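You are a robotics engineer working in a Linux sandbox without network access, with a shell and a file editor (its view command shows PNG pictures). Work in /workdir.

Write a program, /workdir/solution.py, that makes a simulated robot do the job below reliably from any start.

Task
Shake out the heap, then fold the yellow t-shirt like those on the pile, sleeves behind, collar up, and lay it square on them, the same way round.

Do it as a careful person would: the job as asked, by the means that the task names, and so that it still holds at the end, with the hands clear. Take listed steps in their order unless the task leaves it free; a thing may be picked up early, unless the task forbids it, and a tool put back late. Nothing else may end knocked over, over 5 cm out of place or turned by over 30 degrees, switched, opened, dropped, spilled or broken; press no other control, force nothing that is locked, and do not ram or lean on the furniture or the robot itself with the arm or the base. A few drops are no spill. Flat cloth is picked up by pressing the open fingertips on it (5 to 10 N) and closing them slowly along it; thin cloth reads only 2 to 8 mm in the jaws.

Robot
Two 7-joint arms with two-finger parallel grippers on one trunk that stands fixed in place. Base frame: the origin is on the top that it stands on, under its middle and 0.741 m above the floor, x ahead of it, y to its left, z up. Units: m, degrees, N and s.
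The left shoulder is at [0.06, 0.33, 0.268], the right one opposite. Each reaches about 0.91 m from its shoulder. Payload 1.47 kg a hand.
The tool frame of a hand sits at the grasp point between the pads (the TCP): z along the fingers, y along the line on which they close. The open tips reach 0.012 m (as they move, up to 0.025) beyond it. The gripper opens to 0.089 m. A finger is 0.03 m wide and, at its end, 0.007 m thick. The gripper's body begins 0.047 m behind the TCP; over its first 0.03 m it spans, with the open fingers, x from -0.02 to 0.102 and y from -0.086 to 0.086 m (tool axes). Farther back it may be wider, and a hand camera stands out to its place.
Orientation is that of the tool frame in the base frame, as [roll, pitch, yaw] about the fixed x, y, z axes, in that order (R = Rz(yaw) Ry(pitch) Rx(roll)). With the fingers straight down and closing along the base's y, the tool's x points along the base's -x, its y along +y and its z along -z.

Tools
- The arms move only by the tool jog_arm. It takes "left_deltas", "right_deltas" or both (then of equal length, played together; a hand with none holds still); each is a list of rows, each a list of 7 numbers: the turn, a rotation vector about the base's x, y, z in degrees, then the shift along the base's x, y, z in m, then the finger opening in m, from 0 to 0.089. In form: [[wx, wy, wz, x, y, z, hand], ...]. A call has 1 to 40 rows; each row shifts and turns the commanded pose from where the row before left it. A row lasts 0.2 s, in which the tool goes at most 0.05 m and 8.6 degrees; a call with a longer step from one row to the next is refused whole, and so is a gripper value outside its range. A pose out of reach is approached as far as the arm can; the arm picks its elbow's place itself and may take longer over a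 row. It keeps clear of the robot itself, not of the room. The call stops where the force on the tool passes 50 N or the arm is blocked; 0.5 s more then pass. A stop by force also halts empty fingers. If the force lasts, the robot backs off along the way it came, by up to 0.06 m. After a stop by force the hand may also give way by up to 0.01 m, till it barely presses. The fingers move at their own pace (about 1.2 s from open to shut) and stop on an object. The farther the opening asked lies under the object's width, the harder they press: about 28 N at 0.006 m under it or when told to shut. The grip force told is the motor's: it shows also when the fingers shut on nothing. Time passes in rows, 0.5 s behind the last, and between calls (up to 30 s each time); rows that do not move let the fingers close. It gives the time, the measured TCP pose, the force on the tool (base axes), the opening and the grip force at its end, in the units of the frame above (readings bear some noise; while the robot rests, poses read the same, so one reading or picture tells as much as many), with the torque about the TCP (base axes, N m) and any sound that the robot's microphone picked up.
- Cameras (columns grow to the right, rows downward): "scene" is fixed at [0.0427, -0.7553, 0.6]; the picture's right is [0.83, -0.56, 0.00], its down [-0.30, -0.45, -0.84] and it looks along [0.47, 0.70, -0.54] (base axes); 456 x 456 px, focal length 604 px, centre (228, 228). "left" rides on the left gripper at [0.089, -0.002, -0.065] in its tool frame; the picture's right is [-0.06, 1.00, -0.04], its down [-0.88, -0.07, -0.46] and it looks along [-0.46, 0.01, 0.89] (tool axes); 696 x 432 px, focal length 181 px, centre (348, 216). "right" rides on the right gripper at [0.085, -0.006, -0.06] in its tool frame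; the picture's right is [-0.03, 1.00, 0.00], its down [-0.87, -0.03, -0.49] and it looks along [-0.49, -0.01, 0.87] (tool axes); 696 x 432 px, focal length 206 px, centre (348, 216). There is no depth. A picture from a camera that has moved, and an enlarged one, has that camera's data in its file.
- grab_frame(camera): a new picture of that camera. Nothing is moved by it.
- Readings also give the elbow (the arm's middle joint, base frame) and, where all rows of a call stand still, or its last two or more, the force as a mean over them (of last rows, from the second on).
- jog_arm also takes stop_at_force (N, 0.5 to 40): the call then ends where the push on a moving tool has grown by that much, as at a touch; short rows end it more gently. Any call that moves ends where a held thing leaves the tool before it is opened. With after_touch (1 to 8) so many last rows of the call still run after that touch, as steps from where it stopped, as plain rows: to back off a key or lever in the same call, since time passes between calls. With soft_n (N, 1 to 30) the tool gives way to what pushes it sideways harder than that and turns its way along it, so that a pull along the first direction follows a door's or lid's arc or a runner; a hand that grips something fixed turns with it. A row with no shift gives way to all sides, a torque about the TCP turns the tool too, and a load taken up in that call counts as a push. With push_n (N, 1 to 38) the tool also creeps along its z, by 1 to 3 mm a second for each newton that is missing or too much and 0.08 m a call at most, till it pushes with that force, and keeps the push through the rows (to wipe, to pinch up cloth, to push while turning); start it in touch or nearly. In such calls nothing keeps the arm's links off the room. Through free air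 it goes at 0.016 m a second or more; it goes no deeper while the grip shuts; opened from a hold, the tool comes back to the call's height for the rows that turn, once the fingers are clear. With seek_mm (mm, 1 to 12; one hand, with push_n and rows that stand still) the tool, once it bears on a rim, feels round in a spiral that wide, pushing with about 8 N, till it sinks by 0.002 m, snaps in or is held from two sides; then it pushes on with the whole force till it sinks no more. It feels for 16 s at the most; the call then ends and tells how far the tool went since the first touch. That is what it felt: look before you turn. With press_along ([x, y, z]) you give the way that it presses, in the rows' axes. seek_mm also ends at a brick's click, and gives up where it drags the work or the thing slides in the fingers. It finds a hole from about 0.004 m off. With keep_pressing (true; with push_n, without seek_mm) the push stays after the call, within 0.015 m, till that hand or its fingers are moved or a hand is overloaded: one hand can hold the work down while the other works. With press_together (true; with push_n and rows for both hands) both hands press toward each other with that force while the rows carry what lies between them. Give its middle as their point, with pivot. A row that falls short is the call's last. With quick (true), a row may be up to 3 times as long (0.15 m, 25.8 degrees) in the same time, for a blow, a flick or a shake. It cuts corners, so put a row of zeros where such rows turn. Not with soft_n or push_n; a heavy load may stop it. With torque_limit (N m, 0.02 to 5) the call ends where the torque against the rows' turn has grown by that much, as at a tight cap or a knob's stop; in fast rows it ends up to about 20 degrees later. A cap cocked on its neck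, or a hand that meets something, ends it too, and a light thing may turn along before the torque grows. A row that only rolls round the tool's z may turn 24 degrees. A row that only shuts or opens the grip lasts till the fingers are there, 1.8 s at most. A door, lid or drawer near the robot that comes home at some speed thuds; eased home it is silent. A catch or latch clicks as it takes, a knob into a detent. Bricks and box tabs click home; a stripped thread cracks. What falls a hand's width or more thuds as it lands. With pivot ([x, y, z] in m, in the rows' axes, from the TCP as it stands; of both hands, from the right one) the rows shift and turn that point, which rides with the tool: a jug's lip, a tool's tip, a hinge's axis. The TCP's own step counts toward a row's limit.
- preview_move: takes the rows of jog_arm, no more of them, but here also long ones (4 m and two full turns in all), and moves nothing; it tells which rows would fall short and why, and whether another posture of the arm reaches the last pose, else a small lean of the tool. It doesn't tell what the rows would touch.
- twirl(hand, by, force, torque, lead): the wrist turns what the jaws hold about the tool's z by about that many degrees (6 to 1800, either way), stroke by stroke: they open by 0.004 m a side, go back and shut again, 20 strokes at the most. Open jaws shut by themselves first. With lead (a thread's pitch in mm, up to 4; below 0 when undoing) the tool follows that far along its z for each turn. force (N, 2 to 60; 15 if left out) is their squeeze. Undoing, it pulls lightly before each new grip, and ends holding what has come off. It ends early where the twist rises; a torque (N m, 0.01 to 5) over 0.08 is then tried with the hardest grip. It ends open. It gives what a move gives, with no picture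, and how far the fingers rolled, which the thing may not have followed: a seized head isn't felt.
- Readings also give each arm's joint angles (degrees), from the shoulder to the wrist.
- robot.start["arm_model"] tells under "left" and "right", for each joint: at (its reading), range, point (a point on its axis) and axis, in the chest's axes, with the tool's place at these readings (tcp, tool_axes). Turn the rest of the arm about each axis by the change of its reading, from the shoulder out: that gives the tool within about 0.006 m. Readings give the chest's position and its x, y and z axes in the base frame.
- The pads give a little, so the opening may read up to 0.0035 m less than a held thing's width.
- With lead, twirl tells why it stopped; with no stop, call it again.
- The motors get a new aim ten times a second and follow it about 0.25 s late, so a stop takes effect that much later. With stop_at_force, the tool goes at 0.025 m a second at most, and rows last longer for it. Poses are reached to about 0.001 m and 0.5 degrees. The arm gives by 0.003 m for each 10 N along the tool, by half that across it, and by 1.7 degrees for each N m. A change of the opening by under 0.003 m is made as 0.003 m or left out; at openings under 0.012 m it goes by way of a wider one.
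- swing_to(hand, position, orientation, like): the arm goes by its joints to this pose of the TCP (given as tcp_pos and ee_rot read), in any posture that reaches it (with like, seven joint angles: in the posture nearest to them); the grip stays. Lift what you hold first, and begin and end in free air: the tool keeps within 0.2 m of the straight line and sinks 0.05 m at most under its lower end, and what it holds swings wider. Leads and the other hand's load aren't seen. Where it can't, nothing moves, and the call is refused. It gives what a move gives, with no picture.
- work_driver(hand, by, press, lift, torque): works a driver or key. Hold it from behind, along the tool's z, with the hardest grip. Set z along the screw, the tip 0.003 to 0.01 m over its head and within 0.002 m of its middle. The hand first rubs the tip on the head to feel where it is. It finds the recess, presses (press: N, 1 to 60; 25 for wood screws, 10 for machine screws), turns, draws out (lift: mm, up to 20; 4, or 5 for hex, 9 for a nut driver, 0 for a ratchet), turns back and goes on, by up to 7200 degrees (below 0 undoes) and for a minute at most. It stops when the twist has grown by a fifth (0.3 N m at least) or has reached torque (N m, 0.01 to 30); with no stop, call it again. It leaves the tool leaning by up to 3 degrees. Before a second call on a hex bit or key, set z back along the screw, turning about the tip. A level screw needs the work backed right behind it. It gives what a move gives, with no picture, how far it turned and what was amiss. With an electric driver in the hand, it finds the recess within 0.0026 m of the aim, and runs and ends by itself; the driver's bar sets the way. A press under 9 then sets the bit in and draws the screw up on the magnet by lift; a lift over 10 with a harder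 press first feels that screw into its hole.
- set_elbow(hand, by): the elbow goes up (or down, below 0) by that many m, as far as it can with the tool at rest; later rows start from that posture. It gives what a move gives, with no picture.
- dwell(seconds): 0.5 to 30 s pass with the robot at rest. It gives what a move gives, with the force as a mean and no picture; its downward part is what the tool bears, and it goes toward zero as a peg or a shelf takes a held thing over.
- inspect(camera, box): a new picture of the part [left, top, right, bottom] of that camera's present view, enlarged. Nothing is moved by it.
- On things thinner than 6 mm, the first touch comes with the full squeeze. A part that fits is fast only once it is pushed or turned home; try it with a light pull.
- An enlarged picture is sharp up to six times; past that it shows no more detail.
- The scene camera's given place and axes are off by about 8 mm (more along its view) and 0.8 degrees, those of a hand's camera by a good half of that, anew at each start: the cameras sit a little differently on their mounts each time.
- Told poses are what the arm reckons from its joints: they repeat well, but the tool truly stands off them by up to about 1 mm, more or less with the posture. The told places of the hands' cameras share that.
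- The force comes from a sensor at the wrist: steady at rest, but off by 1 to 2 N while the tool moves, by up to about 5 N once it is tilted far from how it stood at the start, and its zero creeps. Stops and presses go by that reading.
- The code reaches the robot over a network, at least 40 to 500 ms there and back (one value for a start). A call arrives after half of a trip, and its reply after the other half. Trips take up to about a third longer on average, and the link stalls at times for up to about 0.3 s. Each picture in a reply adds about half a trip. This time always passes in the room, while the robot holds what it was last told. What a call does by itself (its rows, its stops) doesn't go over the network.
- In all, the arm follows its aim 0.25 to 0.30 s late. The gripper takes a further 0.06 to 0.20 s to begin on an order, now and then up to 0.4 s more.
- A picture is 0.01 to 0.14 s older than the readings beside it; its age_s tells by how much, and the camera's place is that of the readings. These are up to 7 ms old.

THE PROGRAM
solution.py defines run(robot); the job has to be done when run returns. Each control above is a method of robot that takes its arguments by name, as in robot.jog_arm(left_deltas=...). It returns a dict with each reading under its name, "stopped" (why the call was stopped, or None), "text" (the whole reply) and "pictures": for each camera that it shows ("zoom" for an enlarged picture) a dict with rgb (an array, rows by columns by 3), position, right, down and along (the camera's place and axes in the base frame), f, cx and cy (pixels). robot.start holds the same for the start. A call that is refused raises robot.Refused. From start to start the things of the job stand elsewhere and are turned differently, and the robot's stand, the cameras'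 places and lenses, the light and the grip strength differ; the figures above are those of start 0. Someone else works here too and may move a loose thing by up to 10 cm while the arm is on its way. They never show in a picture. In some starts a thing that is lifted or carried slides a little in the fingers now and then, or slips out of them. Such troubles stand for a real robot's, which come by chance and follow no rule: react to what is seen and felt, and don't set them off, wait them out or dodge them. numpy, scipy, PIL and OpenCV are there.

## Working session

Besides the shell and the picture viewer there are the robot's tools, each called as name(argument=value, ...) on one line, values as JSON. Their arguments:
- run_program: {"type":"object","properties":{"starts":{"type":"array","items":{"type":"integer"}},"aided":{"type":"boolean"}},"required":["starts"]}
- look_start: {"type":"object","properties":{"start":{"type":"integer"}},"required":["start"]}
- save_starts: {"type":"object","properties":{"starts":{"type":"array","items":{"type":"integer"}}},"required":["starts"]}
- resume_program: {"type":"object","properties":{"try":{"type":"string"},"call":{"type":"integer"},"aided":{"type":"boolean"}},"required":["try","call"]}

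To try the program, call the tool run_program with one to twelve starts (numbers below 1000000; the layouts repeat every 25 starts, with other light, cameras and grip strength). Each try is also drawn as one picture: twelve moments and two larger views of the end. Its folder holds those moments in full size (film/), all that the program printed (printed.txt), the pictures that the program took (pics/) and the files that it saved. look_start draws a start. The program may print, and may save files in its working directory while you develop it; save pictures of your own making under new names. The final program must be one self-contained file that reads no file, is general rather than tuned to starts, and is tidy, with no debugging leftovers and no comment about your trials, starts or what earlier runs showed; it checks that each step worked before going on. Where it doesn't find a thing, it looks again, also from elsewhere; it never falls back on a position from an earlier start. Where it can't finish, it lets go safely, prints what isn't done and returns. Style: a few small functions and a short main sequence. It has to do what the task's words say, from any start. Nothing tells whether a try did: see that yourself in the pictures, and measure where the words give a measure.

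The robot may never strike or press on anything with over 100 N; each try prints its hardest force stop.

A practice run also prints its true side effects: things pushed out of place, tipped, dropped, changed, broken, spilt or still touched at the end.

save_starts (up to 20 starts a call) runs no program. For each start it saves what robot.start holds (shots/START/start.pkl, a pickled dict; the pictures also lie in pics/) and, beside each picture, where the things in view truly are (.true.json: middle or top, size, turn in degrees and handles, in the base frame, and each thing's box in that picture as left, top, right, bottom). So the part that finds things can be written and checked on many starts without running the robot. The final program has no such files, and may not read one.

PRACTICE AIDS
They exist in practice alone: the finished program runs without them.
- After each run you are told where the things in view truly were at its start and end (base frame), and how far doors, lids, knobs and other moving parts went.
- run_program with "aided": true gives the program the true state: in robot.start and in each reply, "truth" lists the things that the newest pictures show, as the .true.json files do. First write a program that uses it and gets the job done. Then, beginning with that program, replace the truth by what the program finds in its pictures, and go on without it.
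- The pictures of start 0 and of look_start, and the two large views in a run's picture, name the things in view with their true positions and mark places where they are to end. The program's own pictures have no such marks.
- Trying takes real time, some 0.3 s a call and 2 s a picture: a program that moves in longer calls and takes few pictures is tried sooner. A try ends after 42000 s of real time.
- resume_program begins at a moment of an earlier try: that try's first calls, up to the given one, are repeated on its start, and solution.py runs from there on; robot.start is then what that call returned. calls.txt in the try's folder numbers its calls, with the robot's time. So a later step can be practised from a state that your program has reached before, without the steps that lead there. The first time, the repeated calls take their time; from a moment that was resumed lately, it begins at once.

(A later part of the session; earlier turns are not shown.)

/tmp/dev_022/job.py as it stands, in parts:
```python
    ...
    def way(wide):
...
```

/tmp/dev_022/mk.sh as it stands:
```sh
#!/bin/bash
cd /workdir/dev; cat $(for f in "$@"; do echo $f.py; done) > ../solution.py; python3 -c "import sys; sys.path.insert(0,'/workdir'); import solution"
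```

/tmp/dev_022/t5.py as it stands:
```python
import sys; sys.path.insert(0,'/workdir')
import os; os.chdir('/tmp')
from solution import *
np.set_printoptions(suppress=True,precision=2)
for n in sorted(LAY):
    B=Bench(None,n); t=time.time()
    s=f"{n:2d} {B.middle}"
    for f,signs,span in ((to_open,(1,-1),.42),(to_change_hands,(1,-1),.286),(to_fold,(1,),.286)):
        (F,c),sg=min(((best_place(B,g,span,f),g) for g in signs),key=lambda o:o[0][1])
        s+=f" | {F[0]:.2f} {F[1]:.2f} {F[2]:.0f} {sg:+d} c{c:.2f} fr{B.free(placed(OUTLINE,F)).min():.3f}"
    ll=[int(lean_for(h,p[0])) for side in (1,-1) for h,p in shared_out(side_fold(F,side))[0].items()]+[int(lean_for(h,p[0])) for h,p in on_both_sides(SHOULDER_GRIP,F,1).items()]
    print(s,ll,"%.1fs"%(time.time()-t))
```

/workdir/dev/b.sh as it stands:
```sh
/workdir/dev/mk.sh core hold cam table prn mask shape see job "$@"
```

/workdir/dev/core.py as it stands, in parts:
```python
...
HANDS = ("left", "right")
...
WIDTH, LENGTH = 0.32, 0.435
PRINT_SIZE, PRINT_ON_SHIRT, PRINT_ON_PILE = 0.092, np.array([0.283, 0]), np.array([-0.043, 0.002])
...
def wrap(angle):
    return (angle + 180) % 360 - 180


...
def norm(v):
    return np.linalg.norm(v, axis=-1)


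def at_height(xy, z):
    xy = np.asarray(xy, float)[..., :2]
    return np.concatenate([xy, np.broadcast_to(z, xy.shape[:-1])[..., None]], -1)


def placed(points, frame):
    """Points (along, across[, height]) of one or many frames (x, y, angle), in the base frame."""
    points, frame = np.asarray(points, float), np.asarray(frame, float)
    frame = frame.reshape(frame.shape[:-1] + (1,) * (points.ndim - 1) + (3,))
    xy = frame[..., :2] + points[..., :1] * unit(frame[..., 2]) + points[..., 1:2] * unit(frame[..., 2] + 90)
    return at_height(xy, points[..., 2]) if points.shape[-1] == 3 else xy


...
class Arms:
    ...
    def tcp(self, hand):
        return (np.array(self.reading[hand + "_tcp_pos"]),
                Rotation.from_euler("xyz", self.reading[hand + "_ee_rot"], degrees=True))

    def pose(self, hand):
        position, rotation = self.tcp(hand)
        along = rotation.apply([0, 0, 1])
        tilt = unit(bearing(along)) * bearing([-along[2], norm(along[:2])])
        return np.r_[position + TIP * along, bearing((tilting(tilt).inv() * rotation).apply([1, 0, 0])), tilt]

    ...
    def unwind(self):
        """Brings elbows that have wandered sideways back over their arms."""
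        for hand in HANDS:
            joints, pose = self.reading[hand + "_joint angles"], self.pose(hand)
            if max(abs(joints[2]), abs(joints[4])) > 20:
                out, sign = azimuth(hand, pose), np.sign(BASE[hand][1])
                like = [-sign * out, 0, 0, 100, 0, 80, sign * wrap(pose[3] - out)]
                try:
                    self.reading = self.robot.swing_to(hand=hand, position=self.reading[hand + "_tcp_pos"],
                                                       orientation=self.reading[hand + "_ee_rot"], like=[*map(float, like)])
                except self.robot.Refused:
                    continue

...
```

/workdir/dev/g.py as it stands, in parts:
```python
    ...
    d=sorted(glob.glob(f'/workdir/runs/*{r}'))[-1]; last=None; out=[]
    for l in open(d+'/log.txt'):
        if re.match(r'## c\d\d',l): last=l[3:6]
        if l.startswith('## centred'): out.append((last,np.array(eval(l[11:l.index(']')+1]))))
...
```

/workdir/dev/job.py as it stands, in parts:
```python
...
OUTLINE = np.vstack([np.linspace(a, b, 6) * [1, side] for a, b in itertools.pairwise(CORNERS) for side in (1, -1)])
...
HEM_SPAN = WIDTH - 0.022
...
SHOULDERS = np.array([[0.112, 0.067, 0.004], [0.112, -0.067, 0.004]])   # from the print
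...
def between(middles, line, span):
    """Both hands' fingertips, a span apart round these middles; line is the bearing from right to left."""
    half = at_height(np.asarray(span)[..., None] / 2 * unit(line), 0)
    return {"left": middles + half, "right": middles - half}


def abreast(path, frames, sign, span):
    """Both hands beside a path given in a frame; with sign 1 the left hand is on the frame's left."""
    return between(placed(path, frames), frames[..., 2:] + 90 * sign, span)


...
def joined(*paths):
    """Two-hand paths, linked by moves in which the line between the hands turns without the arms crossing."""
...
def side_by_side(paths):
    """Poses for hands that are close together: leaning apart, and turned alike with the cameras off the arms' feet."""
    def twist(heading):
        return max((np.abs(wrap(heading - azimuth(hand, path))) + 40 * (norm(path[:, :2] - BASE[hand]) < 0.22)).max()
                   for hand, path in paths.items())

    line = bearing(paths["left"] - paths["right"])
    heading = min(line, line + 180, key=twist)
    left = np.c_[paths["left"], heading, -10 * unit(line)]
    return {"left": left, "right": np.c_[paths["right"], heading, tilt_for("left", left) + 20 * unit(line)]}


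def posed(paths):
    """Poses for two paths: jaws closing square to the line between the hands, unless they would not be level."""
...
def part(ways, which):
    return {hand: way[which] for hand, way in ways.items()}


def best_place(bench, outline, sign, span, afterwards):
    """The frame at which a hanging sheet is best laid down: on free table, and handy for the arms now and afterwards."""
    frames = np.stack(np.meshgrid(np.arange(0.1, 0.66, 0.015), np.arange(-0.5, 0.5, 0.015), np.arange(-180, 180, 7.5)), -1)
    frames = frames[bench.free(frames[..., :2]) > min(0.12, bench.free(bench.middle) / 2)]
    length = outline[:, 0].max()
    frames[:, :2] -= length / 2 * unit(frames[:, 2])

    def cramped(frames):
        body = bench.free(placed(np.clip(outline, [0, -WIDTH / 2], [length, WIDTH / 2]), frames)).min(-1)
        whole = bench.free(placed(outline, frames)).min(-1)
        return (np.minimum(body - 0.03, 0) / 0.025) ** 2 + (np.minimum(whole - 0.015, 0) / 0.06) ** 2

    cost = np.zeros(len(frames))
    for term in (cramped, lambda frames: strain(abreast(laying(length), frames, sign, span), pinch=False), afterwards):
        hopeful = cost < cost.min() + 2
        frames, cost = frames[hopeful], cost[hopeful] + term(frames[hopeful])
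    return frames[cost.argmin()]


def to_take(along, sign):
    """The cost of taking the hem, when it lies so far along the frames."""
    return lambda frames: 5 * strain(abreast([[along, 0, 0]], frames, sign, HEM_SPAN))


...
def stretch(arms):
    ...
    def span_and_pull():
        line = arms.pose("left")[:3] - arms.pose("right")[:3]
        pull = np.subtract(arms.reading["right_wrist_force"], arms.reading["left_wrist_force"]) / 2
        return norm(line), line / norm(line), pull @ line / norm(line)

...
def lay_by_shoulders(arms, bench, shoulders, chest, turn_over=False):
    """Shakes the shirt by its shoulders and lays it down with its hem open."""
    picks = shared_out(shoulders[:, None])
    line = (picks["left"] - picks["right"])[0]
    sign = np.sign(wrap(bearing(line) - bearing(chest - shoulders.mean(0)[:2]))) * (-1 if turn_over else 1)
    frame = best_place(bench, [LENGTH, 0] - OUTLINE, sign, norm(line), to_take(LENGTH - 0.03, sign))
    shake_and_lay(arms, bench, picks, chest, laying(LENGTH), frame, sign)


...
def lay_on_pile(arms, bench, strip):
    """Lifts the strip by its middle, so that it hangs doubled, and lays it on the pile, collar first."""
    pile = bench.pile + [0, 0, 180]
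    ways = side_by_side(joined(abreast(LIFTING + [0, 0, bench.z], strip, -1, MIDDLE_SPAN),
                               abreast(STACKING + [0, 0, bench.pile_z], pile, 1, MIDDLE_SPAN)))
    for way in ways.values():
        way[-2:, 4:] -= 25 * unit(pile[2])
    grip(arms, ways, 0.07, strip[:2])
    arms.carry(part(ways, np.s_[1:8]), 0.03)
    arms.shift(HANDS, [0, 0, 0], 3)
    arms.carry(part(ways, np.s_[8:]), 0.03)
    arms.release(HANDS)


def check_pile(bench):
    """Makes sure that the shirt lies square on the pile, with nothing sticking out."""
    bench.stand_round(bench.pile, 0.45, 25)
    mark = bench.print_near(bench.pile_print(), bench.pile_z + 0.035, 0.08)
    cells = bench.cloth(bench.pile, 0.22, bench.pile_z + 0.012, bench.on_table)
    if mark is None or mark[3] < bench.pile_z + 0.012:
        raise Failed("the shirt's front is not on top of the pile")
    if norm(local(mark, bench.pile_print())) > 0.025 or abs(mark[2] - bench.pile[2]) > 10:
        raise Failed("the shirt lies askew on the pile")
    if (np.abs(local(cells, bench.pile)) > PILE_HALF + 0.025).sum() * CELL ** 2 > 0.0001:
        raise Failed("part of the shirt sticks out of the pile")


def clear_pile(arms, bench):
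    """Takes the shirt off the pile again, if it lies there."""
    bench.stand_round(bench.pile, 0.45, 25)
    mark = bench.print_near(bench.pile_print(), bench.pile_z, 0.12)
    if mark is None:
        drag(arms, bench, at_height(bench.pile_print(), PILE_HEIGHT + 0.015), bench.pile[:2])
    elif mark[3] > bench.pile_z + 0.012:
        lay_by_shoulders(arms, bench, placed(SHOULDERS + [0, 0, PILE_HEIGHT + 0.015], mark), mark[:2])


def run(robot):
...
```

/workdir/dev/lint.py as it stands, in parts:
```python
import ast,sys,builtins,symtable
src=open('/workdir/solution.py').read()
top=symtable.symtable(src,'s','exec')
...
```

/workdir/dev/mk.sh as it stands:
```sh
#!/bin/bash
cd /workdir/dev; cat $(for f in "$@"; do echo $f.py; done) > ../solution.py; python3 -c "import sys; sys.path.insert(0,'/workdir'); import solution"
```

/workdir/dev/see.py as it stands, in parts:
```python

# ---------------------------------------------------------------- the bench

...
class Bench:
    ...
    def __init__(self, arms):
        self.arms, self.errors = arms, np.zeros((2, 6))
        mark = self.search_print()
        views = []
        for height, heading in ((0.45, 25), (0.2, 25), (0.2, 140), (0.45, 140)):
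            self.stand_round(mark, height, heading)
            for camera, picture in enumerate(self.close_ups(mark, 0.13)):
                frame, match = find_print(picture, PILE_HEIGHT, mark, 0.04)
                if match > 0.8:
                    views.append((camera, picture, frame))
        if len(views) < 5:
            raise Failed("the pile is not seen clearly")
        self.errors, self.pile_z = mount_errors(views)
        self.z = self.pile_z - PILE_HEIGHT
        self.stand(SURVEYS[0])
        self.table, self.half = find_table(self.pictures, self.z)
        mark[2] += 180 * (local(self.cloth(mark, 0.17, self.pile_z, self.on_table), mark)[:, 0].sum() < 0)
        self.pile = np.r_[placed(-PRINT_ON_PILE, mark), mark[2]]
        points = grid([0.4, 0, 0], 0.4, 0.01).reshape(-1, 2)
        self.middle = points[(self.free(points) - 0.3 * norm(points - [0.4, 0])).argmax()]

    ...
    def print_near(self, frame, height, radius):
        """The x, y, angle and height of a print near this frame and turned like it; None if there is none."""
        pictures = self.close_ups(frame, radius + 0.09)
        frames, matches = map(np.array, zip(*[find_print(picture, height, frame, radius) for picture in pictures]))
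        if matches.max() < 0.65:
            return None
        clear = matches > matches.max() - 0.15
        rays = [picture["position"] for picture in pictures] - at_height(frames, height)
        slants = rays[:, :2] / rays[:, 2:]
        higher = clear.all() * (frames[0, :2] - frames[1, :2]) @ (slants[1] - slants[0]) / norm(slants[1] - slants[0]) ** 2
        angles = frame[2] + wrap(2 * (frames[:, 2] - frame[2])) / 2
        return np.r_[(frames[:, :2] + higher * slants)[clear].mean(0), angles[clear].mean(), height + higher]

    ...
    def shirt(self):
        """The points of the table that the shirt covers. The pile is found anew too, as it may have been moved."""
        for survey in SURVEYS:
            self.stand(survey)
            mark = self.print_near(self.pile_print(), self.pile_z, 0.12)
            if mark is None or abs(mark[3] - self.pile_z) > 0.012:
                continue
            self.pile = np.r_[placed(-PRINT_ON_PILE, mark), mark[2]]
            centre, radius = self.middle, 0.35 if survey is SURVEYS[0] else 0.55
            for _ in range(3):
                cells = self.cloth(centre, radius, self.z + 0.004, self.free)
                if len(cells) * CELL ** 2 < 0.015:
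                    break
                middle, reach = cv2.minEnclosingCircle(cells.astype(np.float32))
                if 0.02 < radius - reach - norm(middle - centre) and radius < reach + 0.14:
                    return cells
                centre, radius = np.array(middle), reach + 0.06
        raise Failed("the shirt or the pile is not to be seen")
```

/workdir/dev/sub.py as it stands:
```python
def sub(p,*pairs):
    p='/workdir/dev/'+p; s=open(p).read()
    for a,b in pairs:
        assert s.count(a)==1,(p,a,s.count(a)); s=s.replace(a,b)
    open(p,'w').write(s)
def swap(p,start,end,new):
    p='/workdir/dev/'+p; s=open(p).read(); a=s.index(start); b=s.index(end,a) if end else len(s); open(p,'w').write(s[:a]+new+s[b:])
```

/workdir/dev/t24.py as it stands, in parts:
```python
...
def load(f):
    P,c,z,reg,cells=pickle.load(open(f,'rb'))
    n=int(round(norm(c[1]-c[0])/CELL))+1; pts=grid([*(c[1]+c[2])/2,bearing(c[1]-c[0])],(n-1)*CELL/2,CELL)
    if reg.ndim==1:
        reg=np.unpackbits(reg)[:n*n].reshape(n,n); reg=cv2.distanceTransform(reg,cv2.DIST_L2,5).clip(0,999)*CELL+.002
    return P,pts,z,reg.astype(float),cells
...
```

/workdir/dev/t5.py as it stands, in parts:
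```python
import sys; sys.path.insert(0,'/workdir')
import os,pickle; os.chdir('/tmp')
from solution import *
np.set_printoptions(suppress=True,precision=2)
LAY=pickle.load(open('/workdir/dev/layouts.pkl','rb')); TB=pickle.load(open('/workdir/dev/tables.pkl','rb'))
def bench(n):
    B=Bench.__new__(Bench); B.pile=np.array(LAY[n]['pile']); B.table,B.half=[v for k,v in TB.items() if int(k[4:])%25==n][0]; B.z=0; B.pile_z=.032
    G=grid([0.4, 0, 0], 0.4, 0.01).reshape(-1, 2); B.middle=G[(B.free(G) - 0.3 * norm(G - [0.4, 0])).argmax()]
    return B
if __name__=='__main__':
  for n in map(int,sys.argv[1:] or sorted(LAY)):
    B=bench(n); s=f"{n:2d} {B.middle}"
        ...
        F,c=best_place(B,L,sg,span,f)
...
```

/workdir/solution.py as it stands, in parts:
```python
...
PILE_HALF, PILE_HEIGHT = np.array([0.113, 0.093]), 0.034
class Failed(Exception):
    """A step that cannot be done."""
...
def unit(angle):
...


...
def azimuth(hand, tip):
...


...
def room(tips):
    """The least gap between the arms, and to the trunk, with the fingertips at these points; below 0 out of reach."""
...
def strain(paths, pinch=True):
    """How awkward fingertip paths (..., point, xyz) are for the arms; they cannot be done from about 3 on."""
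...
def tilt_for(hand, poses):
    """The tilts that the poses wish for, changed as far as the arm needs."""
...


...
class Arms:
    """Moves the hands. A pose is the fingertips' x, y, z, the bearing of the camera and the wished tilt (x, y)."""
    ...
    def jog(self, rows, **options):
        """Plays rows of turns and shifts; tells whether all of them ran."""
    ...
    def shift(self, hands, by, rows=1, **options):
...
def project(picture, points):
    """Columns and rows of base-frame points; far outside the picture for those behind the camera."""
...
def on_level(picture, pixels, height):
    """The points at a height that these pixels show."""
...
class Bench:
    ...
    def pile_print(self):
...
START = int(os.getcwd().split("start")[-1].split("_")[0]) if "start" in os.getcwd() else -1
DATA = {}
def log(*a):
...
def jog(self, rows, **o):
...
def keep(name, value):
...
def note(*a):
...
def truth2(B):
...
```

run_program(starts=[575,582,598,583,596,585], aided=true)

```text
start 575: the program crashed; ended at 26 s after 39 calls; force stops 0; side effects: none; picture: runs/049_start575/film.png
truly, at the start (base frame, m): yellow t-shirt middle [0.414, -0.262, 0.031], its own corners (two of the hem, then the upper outer ends) [[0.353, -0.211, 0.0], [0.411, -0.255, 0.0], [0.382, -0.368, 0.0], [0.426, -0.169, 0.0]], the middle of its top edge [0.459, -0.336, 0.004], 20% lying open; folded t-shirt middle [0.213, 0.15, 0.03], turned 113.0 degrees; folded t-shirt middle [0.212, 0.159, 0.009], turned 110.0 degrees
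truly, at the end (base frame, m): yellow t-shirt middle [0.414, -0.262, 0.031], its own corners (two of the hem, then the upper outer ends) [[0.353, -0.211, 0.0], [0.411, -0.255, 0.0], [0.382, -0.368, 0.0], [0.426, -0.169, 0.0]], the middle of its top edge [0.459, -0.336, 0.004], 20% lying open
Traceback (most recent call last):
  File "solution.py", line 1103, in run
    try: _run(robot)
         ~~~~^^^^^^^
  File "solution.py", line 1008, in run
    cells, hem = spread_out(arms, bench)
                 ~~~~~~~~~~^^^^^^^^^^^^^
  File "solution.py", line 904, in spread_out
    cells = bench.shirt()
  File "solution.py", line 1097, in shirt
    r = _shirt(self)
  File "solution.py", line 1059, in g
    r = f(*a, **k); note(name, *show(r, *a)); return r
  File "solution.py", line 650, in shirt
    self.pile = np.r_[placed(-PRINT_ON_PILE, mark), mark[2]]
                      ~~~~~~^^^^^^^^^^^^^^^^^^^^^^
  File "solution.py", line 54, in placed
    frame = frame.reshape(frame.shape[:-1] + (1,) * (points.ndim - 1) + (3,))
ValueError: cannot reshape array of size 4 into shape (3,)

start 582: the program crashed; ended at 30 s after 41 calls; force stops 0; side effects: none; picture: runs/049_start582/film.png
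truly, at the start (base frame, m): yellow t-shirt middle [0.558, -0.257, 0.025], its own corners (two of the hem, then the upper outer ends) [[0.5, -0.203, -0.005], [0.556, -0.25, -0.005], [0.52, -0.361, -0.005], [0.576, -0.165, -0.005]], the middle of its top edge [0.599, -0.334, -0.001], 21% lying open; folded t-shirt middle [0.323, 0.069, 0.025], turned 153.0 degrees; folded t-shirt middle [0.32, 0.069, 0.004], turned 150.0 degrees
truly, at the end (base frame, m): yellow t-shirt middle [0.558, -0.257, 0.025], its own corners (two of the hem, then the upper outer ends) [[0.5, -0.203, -0.005], [0.556, -0.25, -0.005], [0.52, -0.361, -0.005], [0.576, -0.165, -0.005]], the middle of its top edge [0.599, -0.334, -0.001], 21% lying open
Traceback (most recent call last):
  File "solution.py", line 1103, in run
    try: _run(robot)
         ~~~~^^^^^^^
  File "solution.py", line 1008, in run
    cells, hem = spread_out(arms, bench)
                 ~~~~~~~~~~^^^^^^^^^^^^^
  File "solution.py", line 904, in spread_out
    cells = bench.shirt()
  File "solution.py", line 1097, in shirt
    r = _shirt(self)
  File "solution.py", line 1059, in g
    r = f(*a, **k); note(name, *show(r, *a)); return r
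  File "solution.py", line 650, in shirt
    self.pile = np.r_[placed(-PRINT_ON_PILE, mark), mark[2]]
                      ~~~~~~^^^^^^^^^^^^^^^^^^^^^^
  File "solution.py", line 54, in placed
    frame = frame.reshape(frame.shape[:-1] + (1,) * (points.ndim - 1) + (3,))
ValueError: cannot reshape array of size 4 into shape (3,)

start 598: the program crashed; ended at 24 s after 41 calls; force stops 0; side effects: none; picture: runs/049_start598/film.png
truly, at the start (base frame, m): yellow t-shirt middle [0.58, -0.266, 0.026], its own corners (two of the hem, then the upper outer ends) [[0.521, -0.213, -0.004], [0.578, -0.258, -0.004], [0.546, -0.37, -0.005], [0.595, -0.172, -0.005]], the middle of its top edge [0.624, -0.341, -0.001], 20% lying open; folded t-shirt middle [0.337, 0.098, 0.025], turned 140.0 degrees; folded t-shirt middle [0.331, 0.1, 0.004], turned 137.0 degrees
truly, at the end (base frame, m): yellow t-shirt middle [0.58, -0.266, 0.026], its own corners (two of the hem, then the upper outer ends) [[0.521, -0.213, -0.004], [0.578, -0.258, -0.004], [0.546, -0.37, -0.005], [0.595, -0.172, -0.005]], the middle of its top edge [0.624, -0.341, -0.001], 20% lying open
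Traceback (most recent call last):
  File "solution.py", line 1103, in run
    try: _run(robot)
         ~~~~^^^^^^^
  File "solution.py", line 1008, in run
    cells, hem = spread_out(arms, bench)
                 ~~~~~~~~~~^^^^^^^^^^^^^
  File "solution.py", line 904, in spread_out
    cells = bench.shirt()
  File "solution.py", line 1097, in shirt
    r = _shirt(self)
  File "solution.py", line 1059, in g
    r = f(*a, **k); note(name, *show(r, *a)); return r
  File "solution.py", line 650, in shirt
    self.pile = np.r_[placed(-PRINT_ON_PILE, mark), mark[2]]
                      ~~~~~~^^^^^^^^^^^^^^^^^^^^^^
  File "solution.py", line 54, in placed
    frame = frame.reshape(frame.shape[:-1] + (1,) * (points.ndim - 1) + (3,))
ValueError: cannot reshape array of size 4 into shape (3,)

start 583: the program crashed; ended at 32 s after 41 calls; force stops 0; side effects: none; picture: runs/049_start583/film.png
truly, at the start (base frame, m): yellow t-shirt middle [0.55, -0.364, 0.025], its own corners (two of the hem, then the upper outer ends) [[0.49, -0.312, -0.005], [0.548, -0.357, -0.005], [0.517, -0.47, -0.006], [0.564, -0.271, -0.006]], the middle of its top edge [0.594, -0.439, -0.002], 21% lying open; folded t-shirt middle [0.277, 0.059, 0.024], turned 112.0 degrees; folded t-shirt middle [0.279, 0.065, 0.003], turned 109.0 degrees
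truly, at the end (base frame, m): yellow t-shirt middle [0.55, -0.364, 0.025], its own corners (two of the hem, then the upper outer ends) [[0.49, -0.312, -0.005], [0.548, -0.357, -0.005], [0.517, -0.47, -0.006], [0.564, -0.271, -0.006]], the middle of its top edge [0.594, -0.439, -0.002], 21% lying open
Traceback (most recent call last):
  File "solution.py", line 1103, in run
    try: _run(robot)
         ~~~~^^^^^^^
  File "solution.py", line 1008, in run
    cells, hem = spread_out(arms, bench)
                 ~~~~~~~~~~^^^^^^^^^^^^^
  File "solution.py", line 904, in spread_out
    cells = bench.shirt()
  File "solution.py", line 1097, in shirt
    r = _shirt(self)
  File "solution.py", line 1059, in g
    r = f(*a, **k); note(name, *show(r, *a)); return r
  File "solution.py", line 650, in shirt
    self.pile = np.r_[placed(-PRINT_ON_PILE, mark), mark[2]]
                      ~~~~~~^^^^^^^^^^^^^^^^^^^^^^
  File "solution.py", line 54, in placed
    frame = frame.reshape(frame.shape[:-1] + (1,) * (points.ndim - 1) + (3,))
ValueError: cannot reshape array of size 4 into shape (3,)

start 596: the program crashed; ended at 36 s after 39 calls; force stops 0; side effects: none; picture: runs/049_start596/film.png
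truly, at the start (base frame, m): yellow t-shirt middle [0.497, -0.346, 0.03], its own corners (two of the hem, then the upper outer ends) [[0.434, -0.298, -0.001], [0.495, -0.339, -0.001], [0.471, -0.453, -0.001], [0.506, -0.252, -0.001]], the middle of its top edge [0.546, -0.418, 0.003], 20% lying open; folded t-shirt middle [0.258, 0.081, 0.029], turned 140.0 degrees; folded t-shirt middle [0.253, 0.087, 0.008], turned 137.0 degrees
truly, at the end (base frame, m): yellow t-shirt middle [0.497, -0.346, 0.03], its own corners (two of the hem, then the upper outer ends) [[0.434, -0.298, -0.001], [0.495, -0.339, -0.001], [0.471, -0.453, -0.001], [0.506, -0.252, -0.001]], the middle of its top edge [0.546, -0.418, 0.003], 20% lying open
Traceback (most recent call last):
  File "solution.py", line 1103, in run
    try: _run(robot)
         ~~~~^^^^^^^
  File "solution.py", line 1008, in run
    cells, hem = spread_out(arms, bench)
                 ~~~~~~~~~~^^^^^^^^^^^^^
  File "solution.py", line 904, in spread_out
    cells = bench.shirt()
  File "solution.py", line 1097, in shirt
    r = _shirt(self)
  File "solution.py", line 1059, in g
    r = f(*a, **k); note(name, *show(r, *a)); return r
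  File "solution.py", line 650, in shirt
    self.pile = np.r_[placed(-PRINT_ON_PILE, mark), mark[2]]
                      ~~~~~~^^^^^^^^^^^^^^^^^^^^^^
  File "solution.py", line 54, in placed
    frame = frame.reshape(frame.shape[:-1] + (1,) * (points.ndim - 1) + (3,))
ValueError: cannot reshape array of size 4 into shape (3,)

start 585: the program crashed; ended at 31 s after 40 calls; force stops 0; side effects: none; picture: runs/049_start585/film.png
truly, at the start (base frame, m): yellow t-shirt middle [0.53, -0.305, 0.03], its own corners (two of the hem, then the upper outer ends) [[0.465, -0.259, -0.001], [0.527, -0.298, -0.001], [0.506, -0.413, -0.001], [0.535, -0.211, -0.001]], the middle of its top edge [0.58, -0.376, 0.003], 21% lying open; folded t-shirt middle [0.276, 0.118, 0.029], turned 117.0 degrees; folded t-shirt middle [0.271, 0.129, 0.008], turned 115.0 degrees
truly, at the end (base frame, m): yellow t-shirt middle [0.53, -0.305, 0.03], its own corners (two of the hem, then the upper outer ends) [[0.465, -0.259, -0.001], [0.527, -0.298, -0.001], [0.506, -0.413, -0.001], [0.535, -0.211, -0.001]], the middle of its top edge [0.58, -0.376, 0.003], 21% lying open
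Traceback (most recent call last):
  File "solution.py", line 1103, in run
    try: _run(robot)
         ~~~~^^^^^^^
  File "solution.py", line 1008, in run
    cells, hem = spread_out(arms, bench)
                 ~~~~~~~~~~^^^^^^^^^^^^^
  File "solution.py", line 904, in spread_out
    cells = bench.shirt()
  File "solution.py", line 1097, in shirt
    r = _shirt(self)
  File "solution.py", line 1059, in g
    r = f(*a, **k); note(name, *show(r, *a)); return r
  File "solution.py", line 650, in shirt
    self.pile = np.r_[placed(-PRINT_ON_PILE, mark), mark[2]]
                      ~~~~~~^^^^^^^^^^^^^^^^^^^^^^
  File "solution.py", line 54, in placed
    frame = frame.reshape(frame.shape[:-1] + (1,) * (points.ndim - 1) + (3,))
ValueError: cannot reshape array of size 4 into shape (3,)
```

```bash
cd /workdir/dev; python3 - <<'E'
from sub import *
sub('core.py',("(1,) * (points.ndim - 1) + (3,))","(1,) * (points.ndim - 1) + frame.shape[-1:])"))
sub('see.py',("return np.r_[(frames[:, :2] + higher * slants)[clear].mean(0), angles[clear].mean(), height + higher]","return np.r_[frames[clear].mean(0), height + higher]"),
("        angles = frame[2] + wrap(2 * (frames[:, 2] - frame[2])) / 2\n","        frames[:, 2] = frame[2] + wrap(2 * (frames[:, 2] - frame[2])) / 2\n"),
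("abs(mark[3] - self.pile_z) > 0.012","abs(mark[3] - self.pile_z) > 0.02"))
sub('job.py',("mark[3] < bench.pile_z + 0.012","mark[3] < bench.pile_z + 0.015"),("mark[3] > bench.pile_z + 0.012","mark[3] > bench.pile_z + 0.015"),("bench.pile_z + 0.035, 0.08","bench.pile_z + 0.032, 0.08"))
E
cat > smoke.py <<'E'
# smoke.py run : runs solution.py on a stub robot, with perception canned from that run
import sys,os,glob,pickle,re; os.makedirs('/tmp/sm_start%s'%sys.argv[-1][-3:],exist_ok=True); os.chdir('/tmp/sm_start%s'%sys.argv[-1][-3:])
d=sorted(glob.glob(f'/workdir/runs/*{sys.argv[1]}'))[-1]; D=pickle.load(open(d+'/d.pkl','rb'))['bench']
looks=[]; 
for l in open(d+'/log.txt'):
    if re.match(r'## c\d\d',l): last=l[3:6]
    if l.startswith('## shirt'): looks.append(pickle.load(open(f'{d}/{last}.pkl','rb'))[4].astype(float))
src=open('/workdir/solution.py').read(); k=src.index('# ---------------------------------------------------------------- the bench')
exec(compile(src[:k],'/workdir/solution.py','exec'))
N=[0]
def find_cloth(p,points,h,r): return pickle.load(open(d+'/c00.pkl','rb'))[4]*1. if h>.025 else looks[N[0]%(len(looks)+1)%len(looks)]
def find_table(*a): return D['table'],D['half']
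def find_print(p,h,a,r):
    m=np.r_[placed(PRINT_ON_PILE,D['pile']),D['pile'][2]%180]; z=.034+.033*(N[0]%(len(looks)+1)==len(looks))
    if r<.5 and norm(a[:2]-m[:2])>.1: m,z=np.array(a[:3]),h
    m[:2]=on_level(p,project(p,at_height(m,z)),h); return m,.95
exec(compile('\n'*src[:k].count('\n')+src[k:],'/workdir/solution.py','exec'))
class R:
    class Refused(Exception): pass
    def __init__(s):
        s.start=pickle.load(open('/workdir/shots/0/start.pkl','rb')); s.r=dict(s.start,stopped=None,text=''); s.T0={h:s.T(h) for h in HANDS}
    def T(s,h): return np.array(s.r[h+'_tcp_pos']),Rotation.from_euler('xyz',s.r[h+'_ee_rot'],degrees=True)
    def jog_arm(s,**o):
        s.r=dict(s.r); held=any(s.r[h+'_width']<.01 for h in HANDS); assert len({len(v) for k,v in o.items() if 'deltas' in k})==1
        for h in HANDS:
            if h+'_deltas' not in o: continue
            p,r=s.T(h); q=3 if o.get('quick') else 1; assert 0<len(o[h+'_deltas'])<=40
            for w in o[h+'_deltas']:
                assert len(w)==7 and norm(w[:3])<=8.6*q and norm(w[3:6])<=.05*q and 0<=w[6]<=.089,w
                p=p+w[3:6]; r=Rotation.from_rotvec(w[:3],degrees=True)*r
            s.r.update({h+'_tcp_pos':p.tolist(),h+'_ee_rot':r.as_euler('xyz',degrees=True).tolist(),h+'_width':max(w[6],.004),h+'_wrist_force':[0,0,o.get('push_n',0)],h+'_joint angles':[0]*7})
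        N[0]+=held and not any(s.r[h+'_width']<.01 for h in HANDS)
        return s.r
    def swing_to(s,**o): return s.r
    def grab_frame(s,camera):
        p=dict(s.start['pictures'][camera])
        if camera in HANDS:
            (a,A),(b,B)=s.T0[camera],s.T(camera); Q=B*A.inv(); p.update({k:Q.apply(p[k]) for k in ('right','down','along')},position=b+Q.apply(p['position']-a))
        return dict(s.r,pictures={camera:p,'zoom':p},truth=[dict(name='yellow',centre=[0,0,0],corners=[[0,0,0]]*4,own_corners=[[0,0,0]]*4,neck=[0,0,0],top_z=0)])
    def inspect(s,camera,box): return s.grab_frame(camera)
run(R()); print('smoke done',N)
E
./b.sh dbg dbg2 res x11; python3 smoke.py 047_start552 2>&1 | tail -8;  ./b.sh; python3 smoke.py 048_start550 2>&1 | tail -8;  ./b.sh dbg dbg2 res x11
```

```text
[0.004, 0.004]
end t=0 ([0.0, -0.0], 0.0, 0.033) [-0.109 -0.087] [0.138 0.11 ]
smoke done [5]
The shirt is not folded and on the pile: the shirt's front is not on top of the pile
smoke done [31]
```

run_program(starts=[575,582,598,583,596,585], aided=true)

```text
start 575: the program ran to its end; ended at 285 s after 202 calls; force stops 0; side effects: none; picture: runs/050_start575/film.png
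truly, at the start (base frame, m): yellow t-shirt middle [0.414, -0.262, 0.031], its own corners (two of the hem, then the upper outer ends) [[0.353, -0.211, 0.0], [0.411, -0.255, 0.0], [0.382, -0.368, 0.0], [0.426, -0.169, 0.0]], the middle of its top edge [0.459, -0.336, 0.004], 20% lying open; folded t-shirt middle [0.213, 0.15, 0.03], turned 113.0 degrees; folded t-shirt middle [0.212, 0.159, 0.009], turned 110.0 degrees
truly, at the end (base frame, m): yellow t-shirt middle [0.225, 0.153, 0.054], its own corners (two of the hem, then the upper outer ends) [[0.159, 0.079, 0.056], [0.132, 0.161, 0.05], [0.213, 0.124, 0.056], [0.16, 0.15, 0.059]], the middle of its top edge [0.12, 0.115, 0.042], 29% lying open
[0.008, 0.0075]
end t=283 ([0.005, -0.002], -0.4, 0.033) [-0.118 -0.101] [0.113 0.115]

start 582: the program ran to its end; ended at 300 s after 210 calls; force stops 0; side effects: none; picture: runs/050_start582/film.png
truly, at the start (base frame, m): yellow t-shirt middle [0.558, -0.257, 0.025], its own corners (two of the hem, then the upper outer ends) [[0.5, -0.203, -0.005], [0.556, -0.25, -0.005], [0.52, -0.361, -0.005], [0.576, -0.165, -0.005]], the middle of its top edge [0.599, -0.334, -0.001], 21% lying open; folded t-shirt middle [0.323, 0.069, 0.025], turned 153.0 degrees; folded t-shirt middle [0.32, 0.069, 0.004], turned 150.0 degrees
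truly, at the end (base frame, m): yellow t-shirt middle [0.321, 0.073, 0.046], its own corners (two of the hem, then the upper outer ends) [[0.323, -0.04, 0.037], [0.224, 0.011, 0.04], [0.306, 0.029, 0.046], [0.283, 0.025, 0.051]], the middle of its top edge [0.264, -0.021, 0.037], 29% lying open
[0.0071, 0.0069]
end t=297 ([-0.0, -0.008], -1.7, 0.029) [-0.123 -0.12 ] [0.115 0.11 ]

start 598: the program ran to its end; ended at 275 s after 207 calls; force stops 0; side effects: none; picture: runs/050_start598/film.png
truly, at the start (base frame, m): yellow t-shirt middle [0.58, -0.266, 0.026], its own corners (two of the hem, then the upper outer ends) [[0.521, -0.213, -0.004], [0.578, -0.258, -0.004], [0.546, -0.37, -0.005], [0.595, -0.172, -0.005]], the middle of its top edge [0.624, -0.341, -0.001], 20% lying open; folded t-shirt middle [0.337, 0.098, 0.025], turned 140.0 degrees; folded t-shirt middle [0.331, 0.1, 0.004], turned 137.0 degrees
truly, at the end (base frame, m): yellow t-shirt middle [0.34, 0.103, 0.047], its own corners (two of the hem, then the upper outer ends) [[0.328, -0.002, 0.041], [0.233, 0.07, 0.041], [0.278, 0.056, 0.046], [0.303, 0.057, 0.051]], the middle of its top edge [0.269, 0.017, 0.038], 31% lying open
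[0.0081, 0.0072]
end t=274 ([0.004, -0.001], -0.7, 0.029) [-0.118 -0.117] [0.114 0.113]

start 583: the program ran to its end; ended at 299 s after 200 calls; force stops 0; side effects: none; picture: runs/050_start583/film.png
truly, at the start (base frame, m): yellow t-shirt middle [0.55, -0.364, 0.025], its own corners (two of the hem, then the upper outer ends) [[0.49, -0.312, -0.005], [0.548, -0.357, -0.005], [0.517, -0.47, -0.006], [0.564, -0.271, -0.006]], the middle of its top edge [0.594, -0.439, -0.002], 21% lying open; folded t-shirt middle [0.277, 0.059, 0.024], turned 112.0 degrees; folded t-shirt middle [0.279, 0.065, 0.003], turned 109.0 degrees
truly, at the end (base frame, m): yellow t-shirt middle [0.278, 0.07, 0.046], its own corners (two of the hem, then the upper outer ends) [[0.223, -0.058, 0.044], [0.173, 0.094, 0.046], [0.23, 0.055, 0.044], [0.218, 0.082, 0.053]], the middle of its top edge [0.175, 0.032, 0.036], 31% lying open
[0.0071, 0.0076]
end t=296 ([0.004, -0.001], -2.1, 0.027) [-0.112 -0.125] [0.117 0.107]
part of the shirt sticks out of the pile

start 596: the program ran to its end; ended at 324 s after 198 calls; force stops 0; side effects: none; picture: runs/050_start596/film.png
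truly, at the start (base frame, m): yellow t-shirt middle [0.497, -0.346, 0.03], its own corners (two of the hem, then the upper outer ends) [[0.434, -0.298, -0.001], [0.495, -0.339, -0.001], [0.471, -0.453, -0.001], [0.506, -0.252, -0.001]], the middle of its top edge [0.546, -0.418, 0.003], 20% lying open; folded t-shirt middle [0.258, 0.081, 0.029], turned 140.0 degrees; folded t-shirt middle [0.253, 0.087, 0.008], turned 137.0 degrees
truly, at the end (base frame, m): yellow t-shirt middle [0.269, 0.093, 0.051], its own corners (two of the hem, then the upper outer ends) [[0.242, -0.017, 0.046], [0.148, 0.057, 0.051], [0.278, 0.072, 0.048], [0.215, 0.079, 0.052]], the middle of its top edge [0.202, 0.008, 0.045], 30% lying open
[0.0084, 0.0076]
end t=319 ([-0.004, 0.005], -0.1, 0.029) [-0.124 -0.105] [0.108 0.108]

start 585: the program ran to its end; ended at 298 s after 201 calls; force stops 0; side effects: none; picture: runs/050_start585/film.png
truly, at the start (base frame, m): yellow t-shirt middle [0.53, -0.305, 0.03], its own corners (two of the hem, then the upper outer ends) [[0.465, -0.259, -0.001], [0.527, -0.298, -0.001], [0.506, -0.413, -0.001], [0.535, -0.211, -0.001]], the middle of its top edge [0.58, -0.376, 0.003], 21% lying open; folded t-shirt middle [0.276, 0.118, 0.029], turned 117.0 degrees; folded t-shirt middle [0.271, 0.129, 0.008], turned 115.0 degrees
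truly, at the end (base frame, m): yellow t-shirt middle [0.285, 0.13, 0.051], its own corners (two of the hem, then the upper outer ends) [[0.234, -0.01, 0.048], [0.156, 0.143, 0.046], [0.228, 0.094, 0.049], [0.241, 0.142, 0.054]], the middle of its top edge [0.194, 0.082, 0.042], 30% lying open
[0.0077, 0.0071]
end t=295 ([-0.01, -0.003], -1.6, 0.031) [-0.123 -0.119] [0.095 0.108]
```

```bash
cd /workdir/dev; cat > h.py <<'E'
import pickle,sys,glob,numpy as np
rows={}
ds=sorted(glob.glob(f'/workdir/runs/{sys.argv[1]}_*')); print('      ',*[d[-3:].ljust(23) for d in ds]); print('hang hem | hem, sleeve, shoulder width, top, z')
for d in ds:
    for k,(n,h,m,w) in enumerate(pickle.load(open(d+'/d.pkl','rb')).get('flare',[])):
        o=m['own_corners']*1000; c=m['corners']*1000; c=c[c[:,0]>0]; ho=h['own_corners']*1000
        rows.setdefault(n,[]).append('%d:%3.0f|%3.0f%3.0f%4.0f%3.0f%3.0f '%(k,(ho[0,1]-ho[1,1])/2,(o[0,1]-o[1,1])/2,(o[2,1]-o[3,1])/2,np.ptp(c[:,1]),m['top']*1000,m['z']*1000))
for n,r in rows.items(): print(n.ljust(6),*r)
E
python3 h.py 050; python3 - <<'E'
import cv2,numpy as np
ims=[cv2.imread(f'/workdir/runs/050_start{s}/side.png')[:,:380] for s in (575,582,583,585,596,598)]
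cv2.imwrite('/tmp/a.png',np.vstack([np.hstack(ims[:3]),np.hstack(ims[3:])]))
E
```

```text
       575                     582                     583                     585                     596                     598                    
hang hem | hem, sleeve, shoulder width, top, z
base   0: 43| 41 28 183 50 21  0: 47| 47 34 189 51 21  0: 58| 67 25 201 52 18  0: 54| 63 35 192 52 17  0: 45| 50 31 183 55 22  0: 41| 49 13 175 49 21 
zip    1: 43| 46 29 188 50 19  6: 51| 54 14 213 51 18  5: 68| 76 17 225 50 17  3: 66| 76 23 209 52 15  4: 54| 62 31 210 56 19  2: 42| 45 10 184 50 19 
lean   2: 36| 40 29 185 50 21  1: 33| 34 29 180 51 21  6: 40| 67 24 201 48 18  4: 45| 62 26 188 51 17  5: 44| 50 33 195 56 19  3: 30| 39 10 185 50 20 
yaw+   3: 30| 43 26 187 50 21  2: 34| 36 27 191 51 20  1: 37| 55 24 193 50 19  5: 47| 63 25 192 51 17  6: 41| 49 32 198 55 19  4: 34| 37  5 185 51 20 
yaw-   4: 38| 42 26 192 50 19  3: 36| 42 22 207 51 19  2: 46| 66 23 199 50 18  6: 54| 69 24 194 52 18  1: 42| 53 32 187 54 21  5: 37| 47  1 207 51 20 
near   5: 36| 44 26 192 52 20  4: 38| 42 20 211 53 21  3: 47| 63 24 204 50 19  1: 39| 53 29 179 53 19  2: 44| 54 33 187 57 22  6: 39| 49  1 206 52 20 
diag   6: 40| 47 26 198 51 18  5: 48| 50 16 213 51 18  4: 65| 72 18 217 50 17  2: 59| 68 26 211 52 16  3: 52| 56 31 200 56 19  1: 43| 43 11 178 49 19 
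base2  7: 41| 46 25 198 51 19  7: 52| 53 13 214 51 17  7: 69| 74 19 223 50 17  7: 69| 76 21 199 51 16  7: 51| 57 30 205 55 18  7: 51| 55 -3 217 50 19 
wide   8: 39| 43 23 196 50 18  8: 53| 56  9 221 52 18  8: 73| 79 14 227 48 16  8: 77| 85 19 211 50 15  8: 53| 59 26 213 55 18  8: 55| 60 -9 226 49 19 
```

View /tmp/a.png

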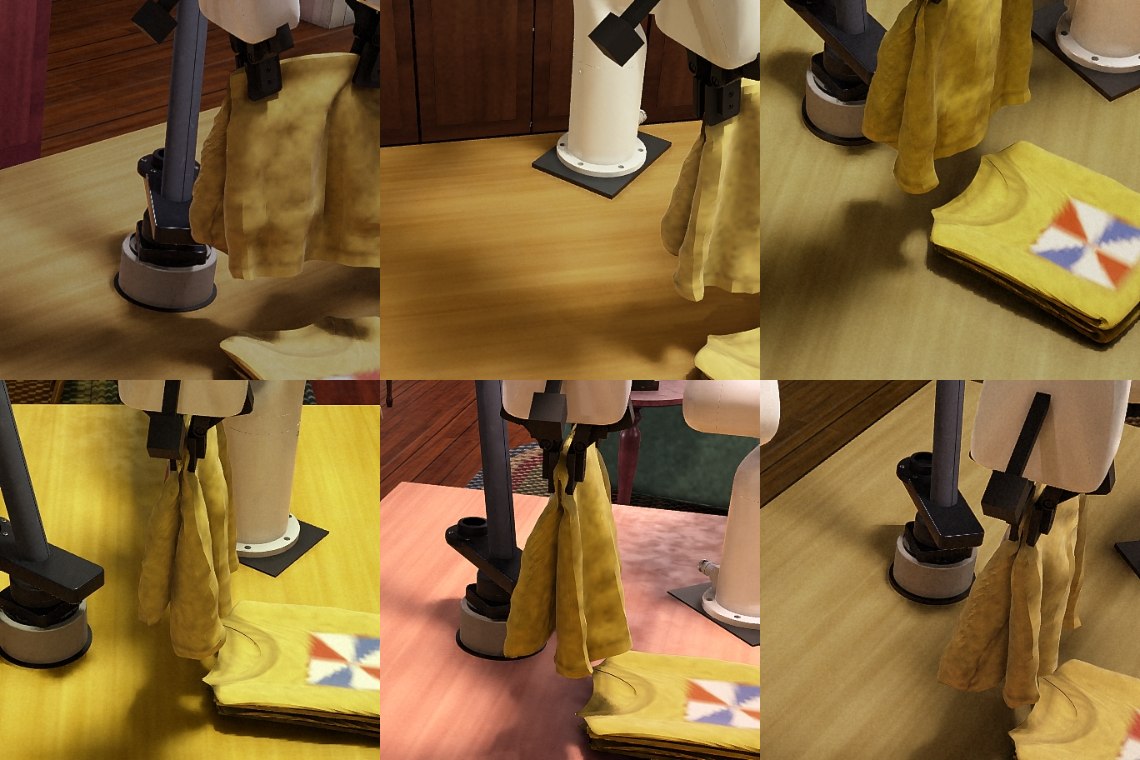

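```bash
cd /workdir/dev; python3 - <<'E'
from sub import *
sub('job.py',('heading, -10 * unit(line)]','heading, -3 * unit(line)]'),
('''    for way in ways.values():
        way[-2:, 4:] -= 25 * unit(pile[2])
''','''    for way, side in zip(ways.values(), (1, -1)):
        way[-4:-1, 4:] -= 14 * unit(pile[2] + 90 * side)   # keeps the hanging sides from flaring
        way[-2:, 4:] -= 25 * unit(pile[2])   # lays the fold flat
'''))
E
cat > x12.py <<'E'
LIMIT = 760
FAULT = {3: "hem", 0: "side", 2: "flip", 6: "stack"}.get(START % 25); PASS = [0]
_c = check_pile
def check_pile(B):
    PASS[0] += 1
    try: _c(B)
    finally: truth2(B); keep("end%d" % PASS[0], DATA["end"])
    if PASS[0] == 1: raise Failed("forced")
_carry = Arms.carry
def carry(self, ways, step=0.035):
    global FAULT
    import sys
    who = sys._getframe(1).f_code.co_name; who2 = sys._getframe(2).f_code.co_name
    if PASS[0] == 1 and (FAULT == "hem" and who2 == "lay_by_hem" or FAULT == "side" and who == "fold_side" or FAULT == "stack" and who == "lay_on_pile"):
        _carry(self, ways if FAULT != "side" else part(ways, np.s_[:2]), step)
        hands = HANDS if FAULT == "stack" else ["left"]; FAULT = None; print("drop")
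        self.jog({h: [[0] * 6 + [0.04]] for h in hands}); self.shift(hands, [0, 0, 0.05], 2); self.jog({h: [[0] * 6 + [0.0]] for h in hands})
        raise Failed("dropped")
    _carry(self, ways, step)
Arms.carry = carry
_lbs = lay_by_shoulders
def lay_by_shoulders(arms, bench, shoulders, chest, turn_over=False):
    global FAULT
    note("shoulders", turn_over)
    if FAULT == "flip" and PASS[0] == 1: FAULT, turn_over = None, True
    _lbs(arms, bench, shoulders, chest, turn_over)
E
./b.sh dbg dbg2 res x12; python3 smoke.py 047_start553 2>&1 | tail -8 | cut -c1-150
cat > t31.py <<'E'
# plans of lay_by_shoulders from the pile
from t5 import *
import solution as S
def fake(arms,B,picks,inward,path,frame,sign,slack=False):
    span=norm(picks['left'][0]-picks['right'][0])
    paths = joined({hand: tip + [[0, 0, 0], [0, 0, 0.15]] for hand, tip in picks.items()}, between(at_height([B.middle], 0.52), 90, span), abreast(path, frame, sign, span))
    w=posed(paths)
    print(n,'strain %.1f'%strain(picks),frame,sign,'room',(room(paths)*1000).astype(int).min(),*[(h[0],wrap(w[h][:,3]-azimuth(h,w[h]))[[0,6,11,-1]].astype(int).tolist(),norm(tilt_for(h,w[h]))[[0,11,-1]].astype(int).tolist()) for h in HANDS])
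S.shake_and_lay=fake
for n in (0,2,3,6,7,8,13,16,23):
    B=bench(n); m=B.pile_print(); lay_by_shoulders(None,B,placed(SHOULDERS + [0, 0, PILE_HEIGHT + 0.015], m), m[:2])
E
./b.sh; python3 t31.py; ./b.sh dbg dbg2 res x12
```

```text
end t=0 ([0.0, -0.0], 0.0, 0.033) [-0.118 -0.087] [0.105 0.095]
mm centre [286,104] corners [[286,104],[286,104],[286,104],[286,104]] own_corners [[286,104],[286,104],[286,104],[286,104]] neck [286,104] top -0.034
FAILED t=0 forced
drop
FAILED t=0 dropped
end t=0 ([0.0, -0.0], 0.0, 0.033) [-0.118 -0.087] [0.105 0.095]
mm centre [286,104] corners [[286,104],[286,104],[286,104],[286,104]] own_corners [[286,104],[286,104],[286,104],[286,104]] neck [286,104] top -0.034
smoke done [15]
0 strain 5.8 [  0.17  -0.04 -37.5 ] 1.0 room -7 ('l', [0, -37, -78, -64], [6, 51, 3]) ('r', [-140, -107, -120, 162], [26, 50, 7])
2 strain 0.7 [  0.11  -0.03 -30.  ] 1.0 room 23 ('l', [140, 145, 107, 132], [2, 37, 3]) ('r', [59, 72, 60, -22], [17, 35, 7])
3 strain 23.3 [ 0.18 -0.19 30.  ] 1.0 room -39 ('l', [-16, -42, -36, 16], [15, 8, 3]) ('r', [-142, -114, -89, -88], [35, 27, 17])
6 strain 0.7 [ 0.17 -0.27  7.5 ] 1.0 room 21 ('l', [-95, -33, -43, -5], [3, 39, 3]) ('r', [-170, -90, -87, -79], [17, 27, 23])
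7 strain 1.1 [ 0.17 -0.27  7.5 ] 1.0 room 19 ('l', [32, -51, -43, -5], [3, 39, 3]) ('r', [-73, -103, -87, -79], [17, 27, 23])
8 strain 0.7 [ 0.34 -0.5  45.  ] 1.0 room 23 ('l', [-6, -34, -7, 27], [3, 34, 24]) ('r', [-127, -87, -55, -13], [17, 29, 10])
13 strain 20.8 [ 0.18 -0.19 30.  ] 1.0 room -36 ('l', [-5, -52, -36, 16], [13, 8, 3]) ('r', [-111, -121, -89, -88], [33, 27, 17])
16 strain 2.5 [  0.23   0.07 -37.5 ] 1.0 room 7 ('l', [47, -43, -87, -82], [6, 45, 3]) ('r', [-111, -117, -132, 165], [23, 47, 17])
23 strain 0.7 [ 0.17 -0.27  7.5 ] 1.0 room 21 ('l', [13, -49, -43, -5], [3, 39, 3]) ('r', [-89, -102, -87, -79], [17, 27, 23])
```

```bash
cd /workdir/dev; python3 - <<'E'
from sub import *
sub('job.py',('''    frame = best_place(bench, [LENGTH, 0] - OUTLINE, sign, norm(line), to_take(LENGTH - 0.03, sign))''','''    frame = best_place(bench, [LENGTH, 0] - OUTLINE, sign, HEM_SPAN, to_take(LENGTH - 0.03, sign))'''),
('''    frames[:, :2] -= length / 2 * unit(frames[:, 2])
''','''    frames[:, :2] -= length / 2 * unit(frames[:, 2])
    frames = frames[(norm(frames[:, :2]) > 0.22) & (unit(frames[:, 2] + 90 * sign)[:, 0] > -0.3)]
'''))
E
./b.sh; python3 t31.py
```

```text
0 strain 5.8 [ 0.16 -0.24 15.  ] 1.0 room -7 ('l', [0, -37, -40, 3], [6, 26, 3]) ('r', [-140, -107, -89, -87], [26, 16, 23])
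2 strain 0.7 [ 0.14 -0.18  0.  ] 1.0 room -4 ('l', [140, 145, 128, 167], [2, 34, 3]) ('r', [59, 72, 82, 51], [17, 25, 23])
3 strain 23.3 [ 0.17 -0.14 15.  ] 1.0 room -39 ('l', [-16, -42, -49, -1], [15, 20, 3]) ('r', [-142, -114, -97, -116], [35, 23, 15])
6 strain 0.7 [ 0.18 -0.27  0.  ] 1.0 room 20 ('l', [84, 146, 131, 165], [3, 51, 3]) ('r', [9, 89, 91, 94], [17, 40, 23])
7 strain 1.1 [ 0.17 -0.27  7.5 ] 1.0 room 19 ('l', [32, -51, -43, -5], [3, 39, 3]) ('r', [-73, -103, -87, -79], [17, 27, 23])
8 strain 0.7 [ 0.22 -0.29 15.  ] 1.0 room 12 ('l', [-6, -34, -40, -1], [3, 38, 3]) ('r', [-127, -87, -84, -70], [17, 25, 17])
13 strain 20.8 [  0.25   0.11 -52.5 ] 1.0 room -36 ('l', [-5, -52, -96, -105], [13, 45, 3]) ('r', [-111, -121, -144, 149], [33, 50, 17])
16 strain 2.5 [  0.23   0.07 -37.5 ] 1.0 room 7 ('l', [47, -43, -87, -82], [6, 45, 3]) ('r', [-111, -117, -132, 165], [23, 47, 17])
23 strain 0.7 [ 0.2  -0.29 15.  ] 1.0 room 12 ('l', [13, -49, -39, 0], [3, 36, 3]) ('r', [-89, -102, -84, -70], [17, 23, 17])
```

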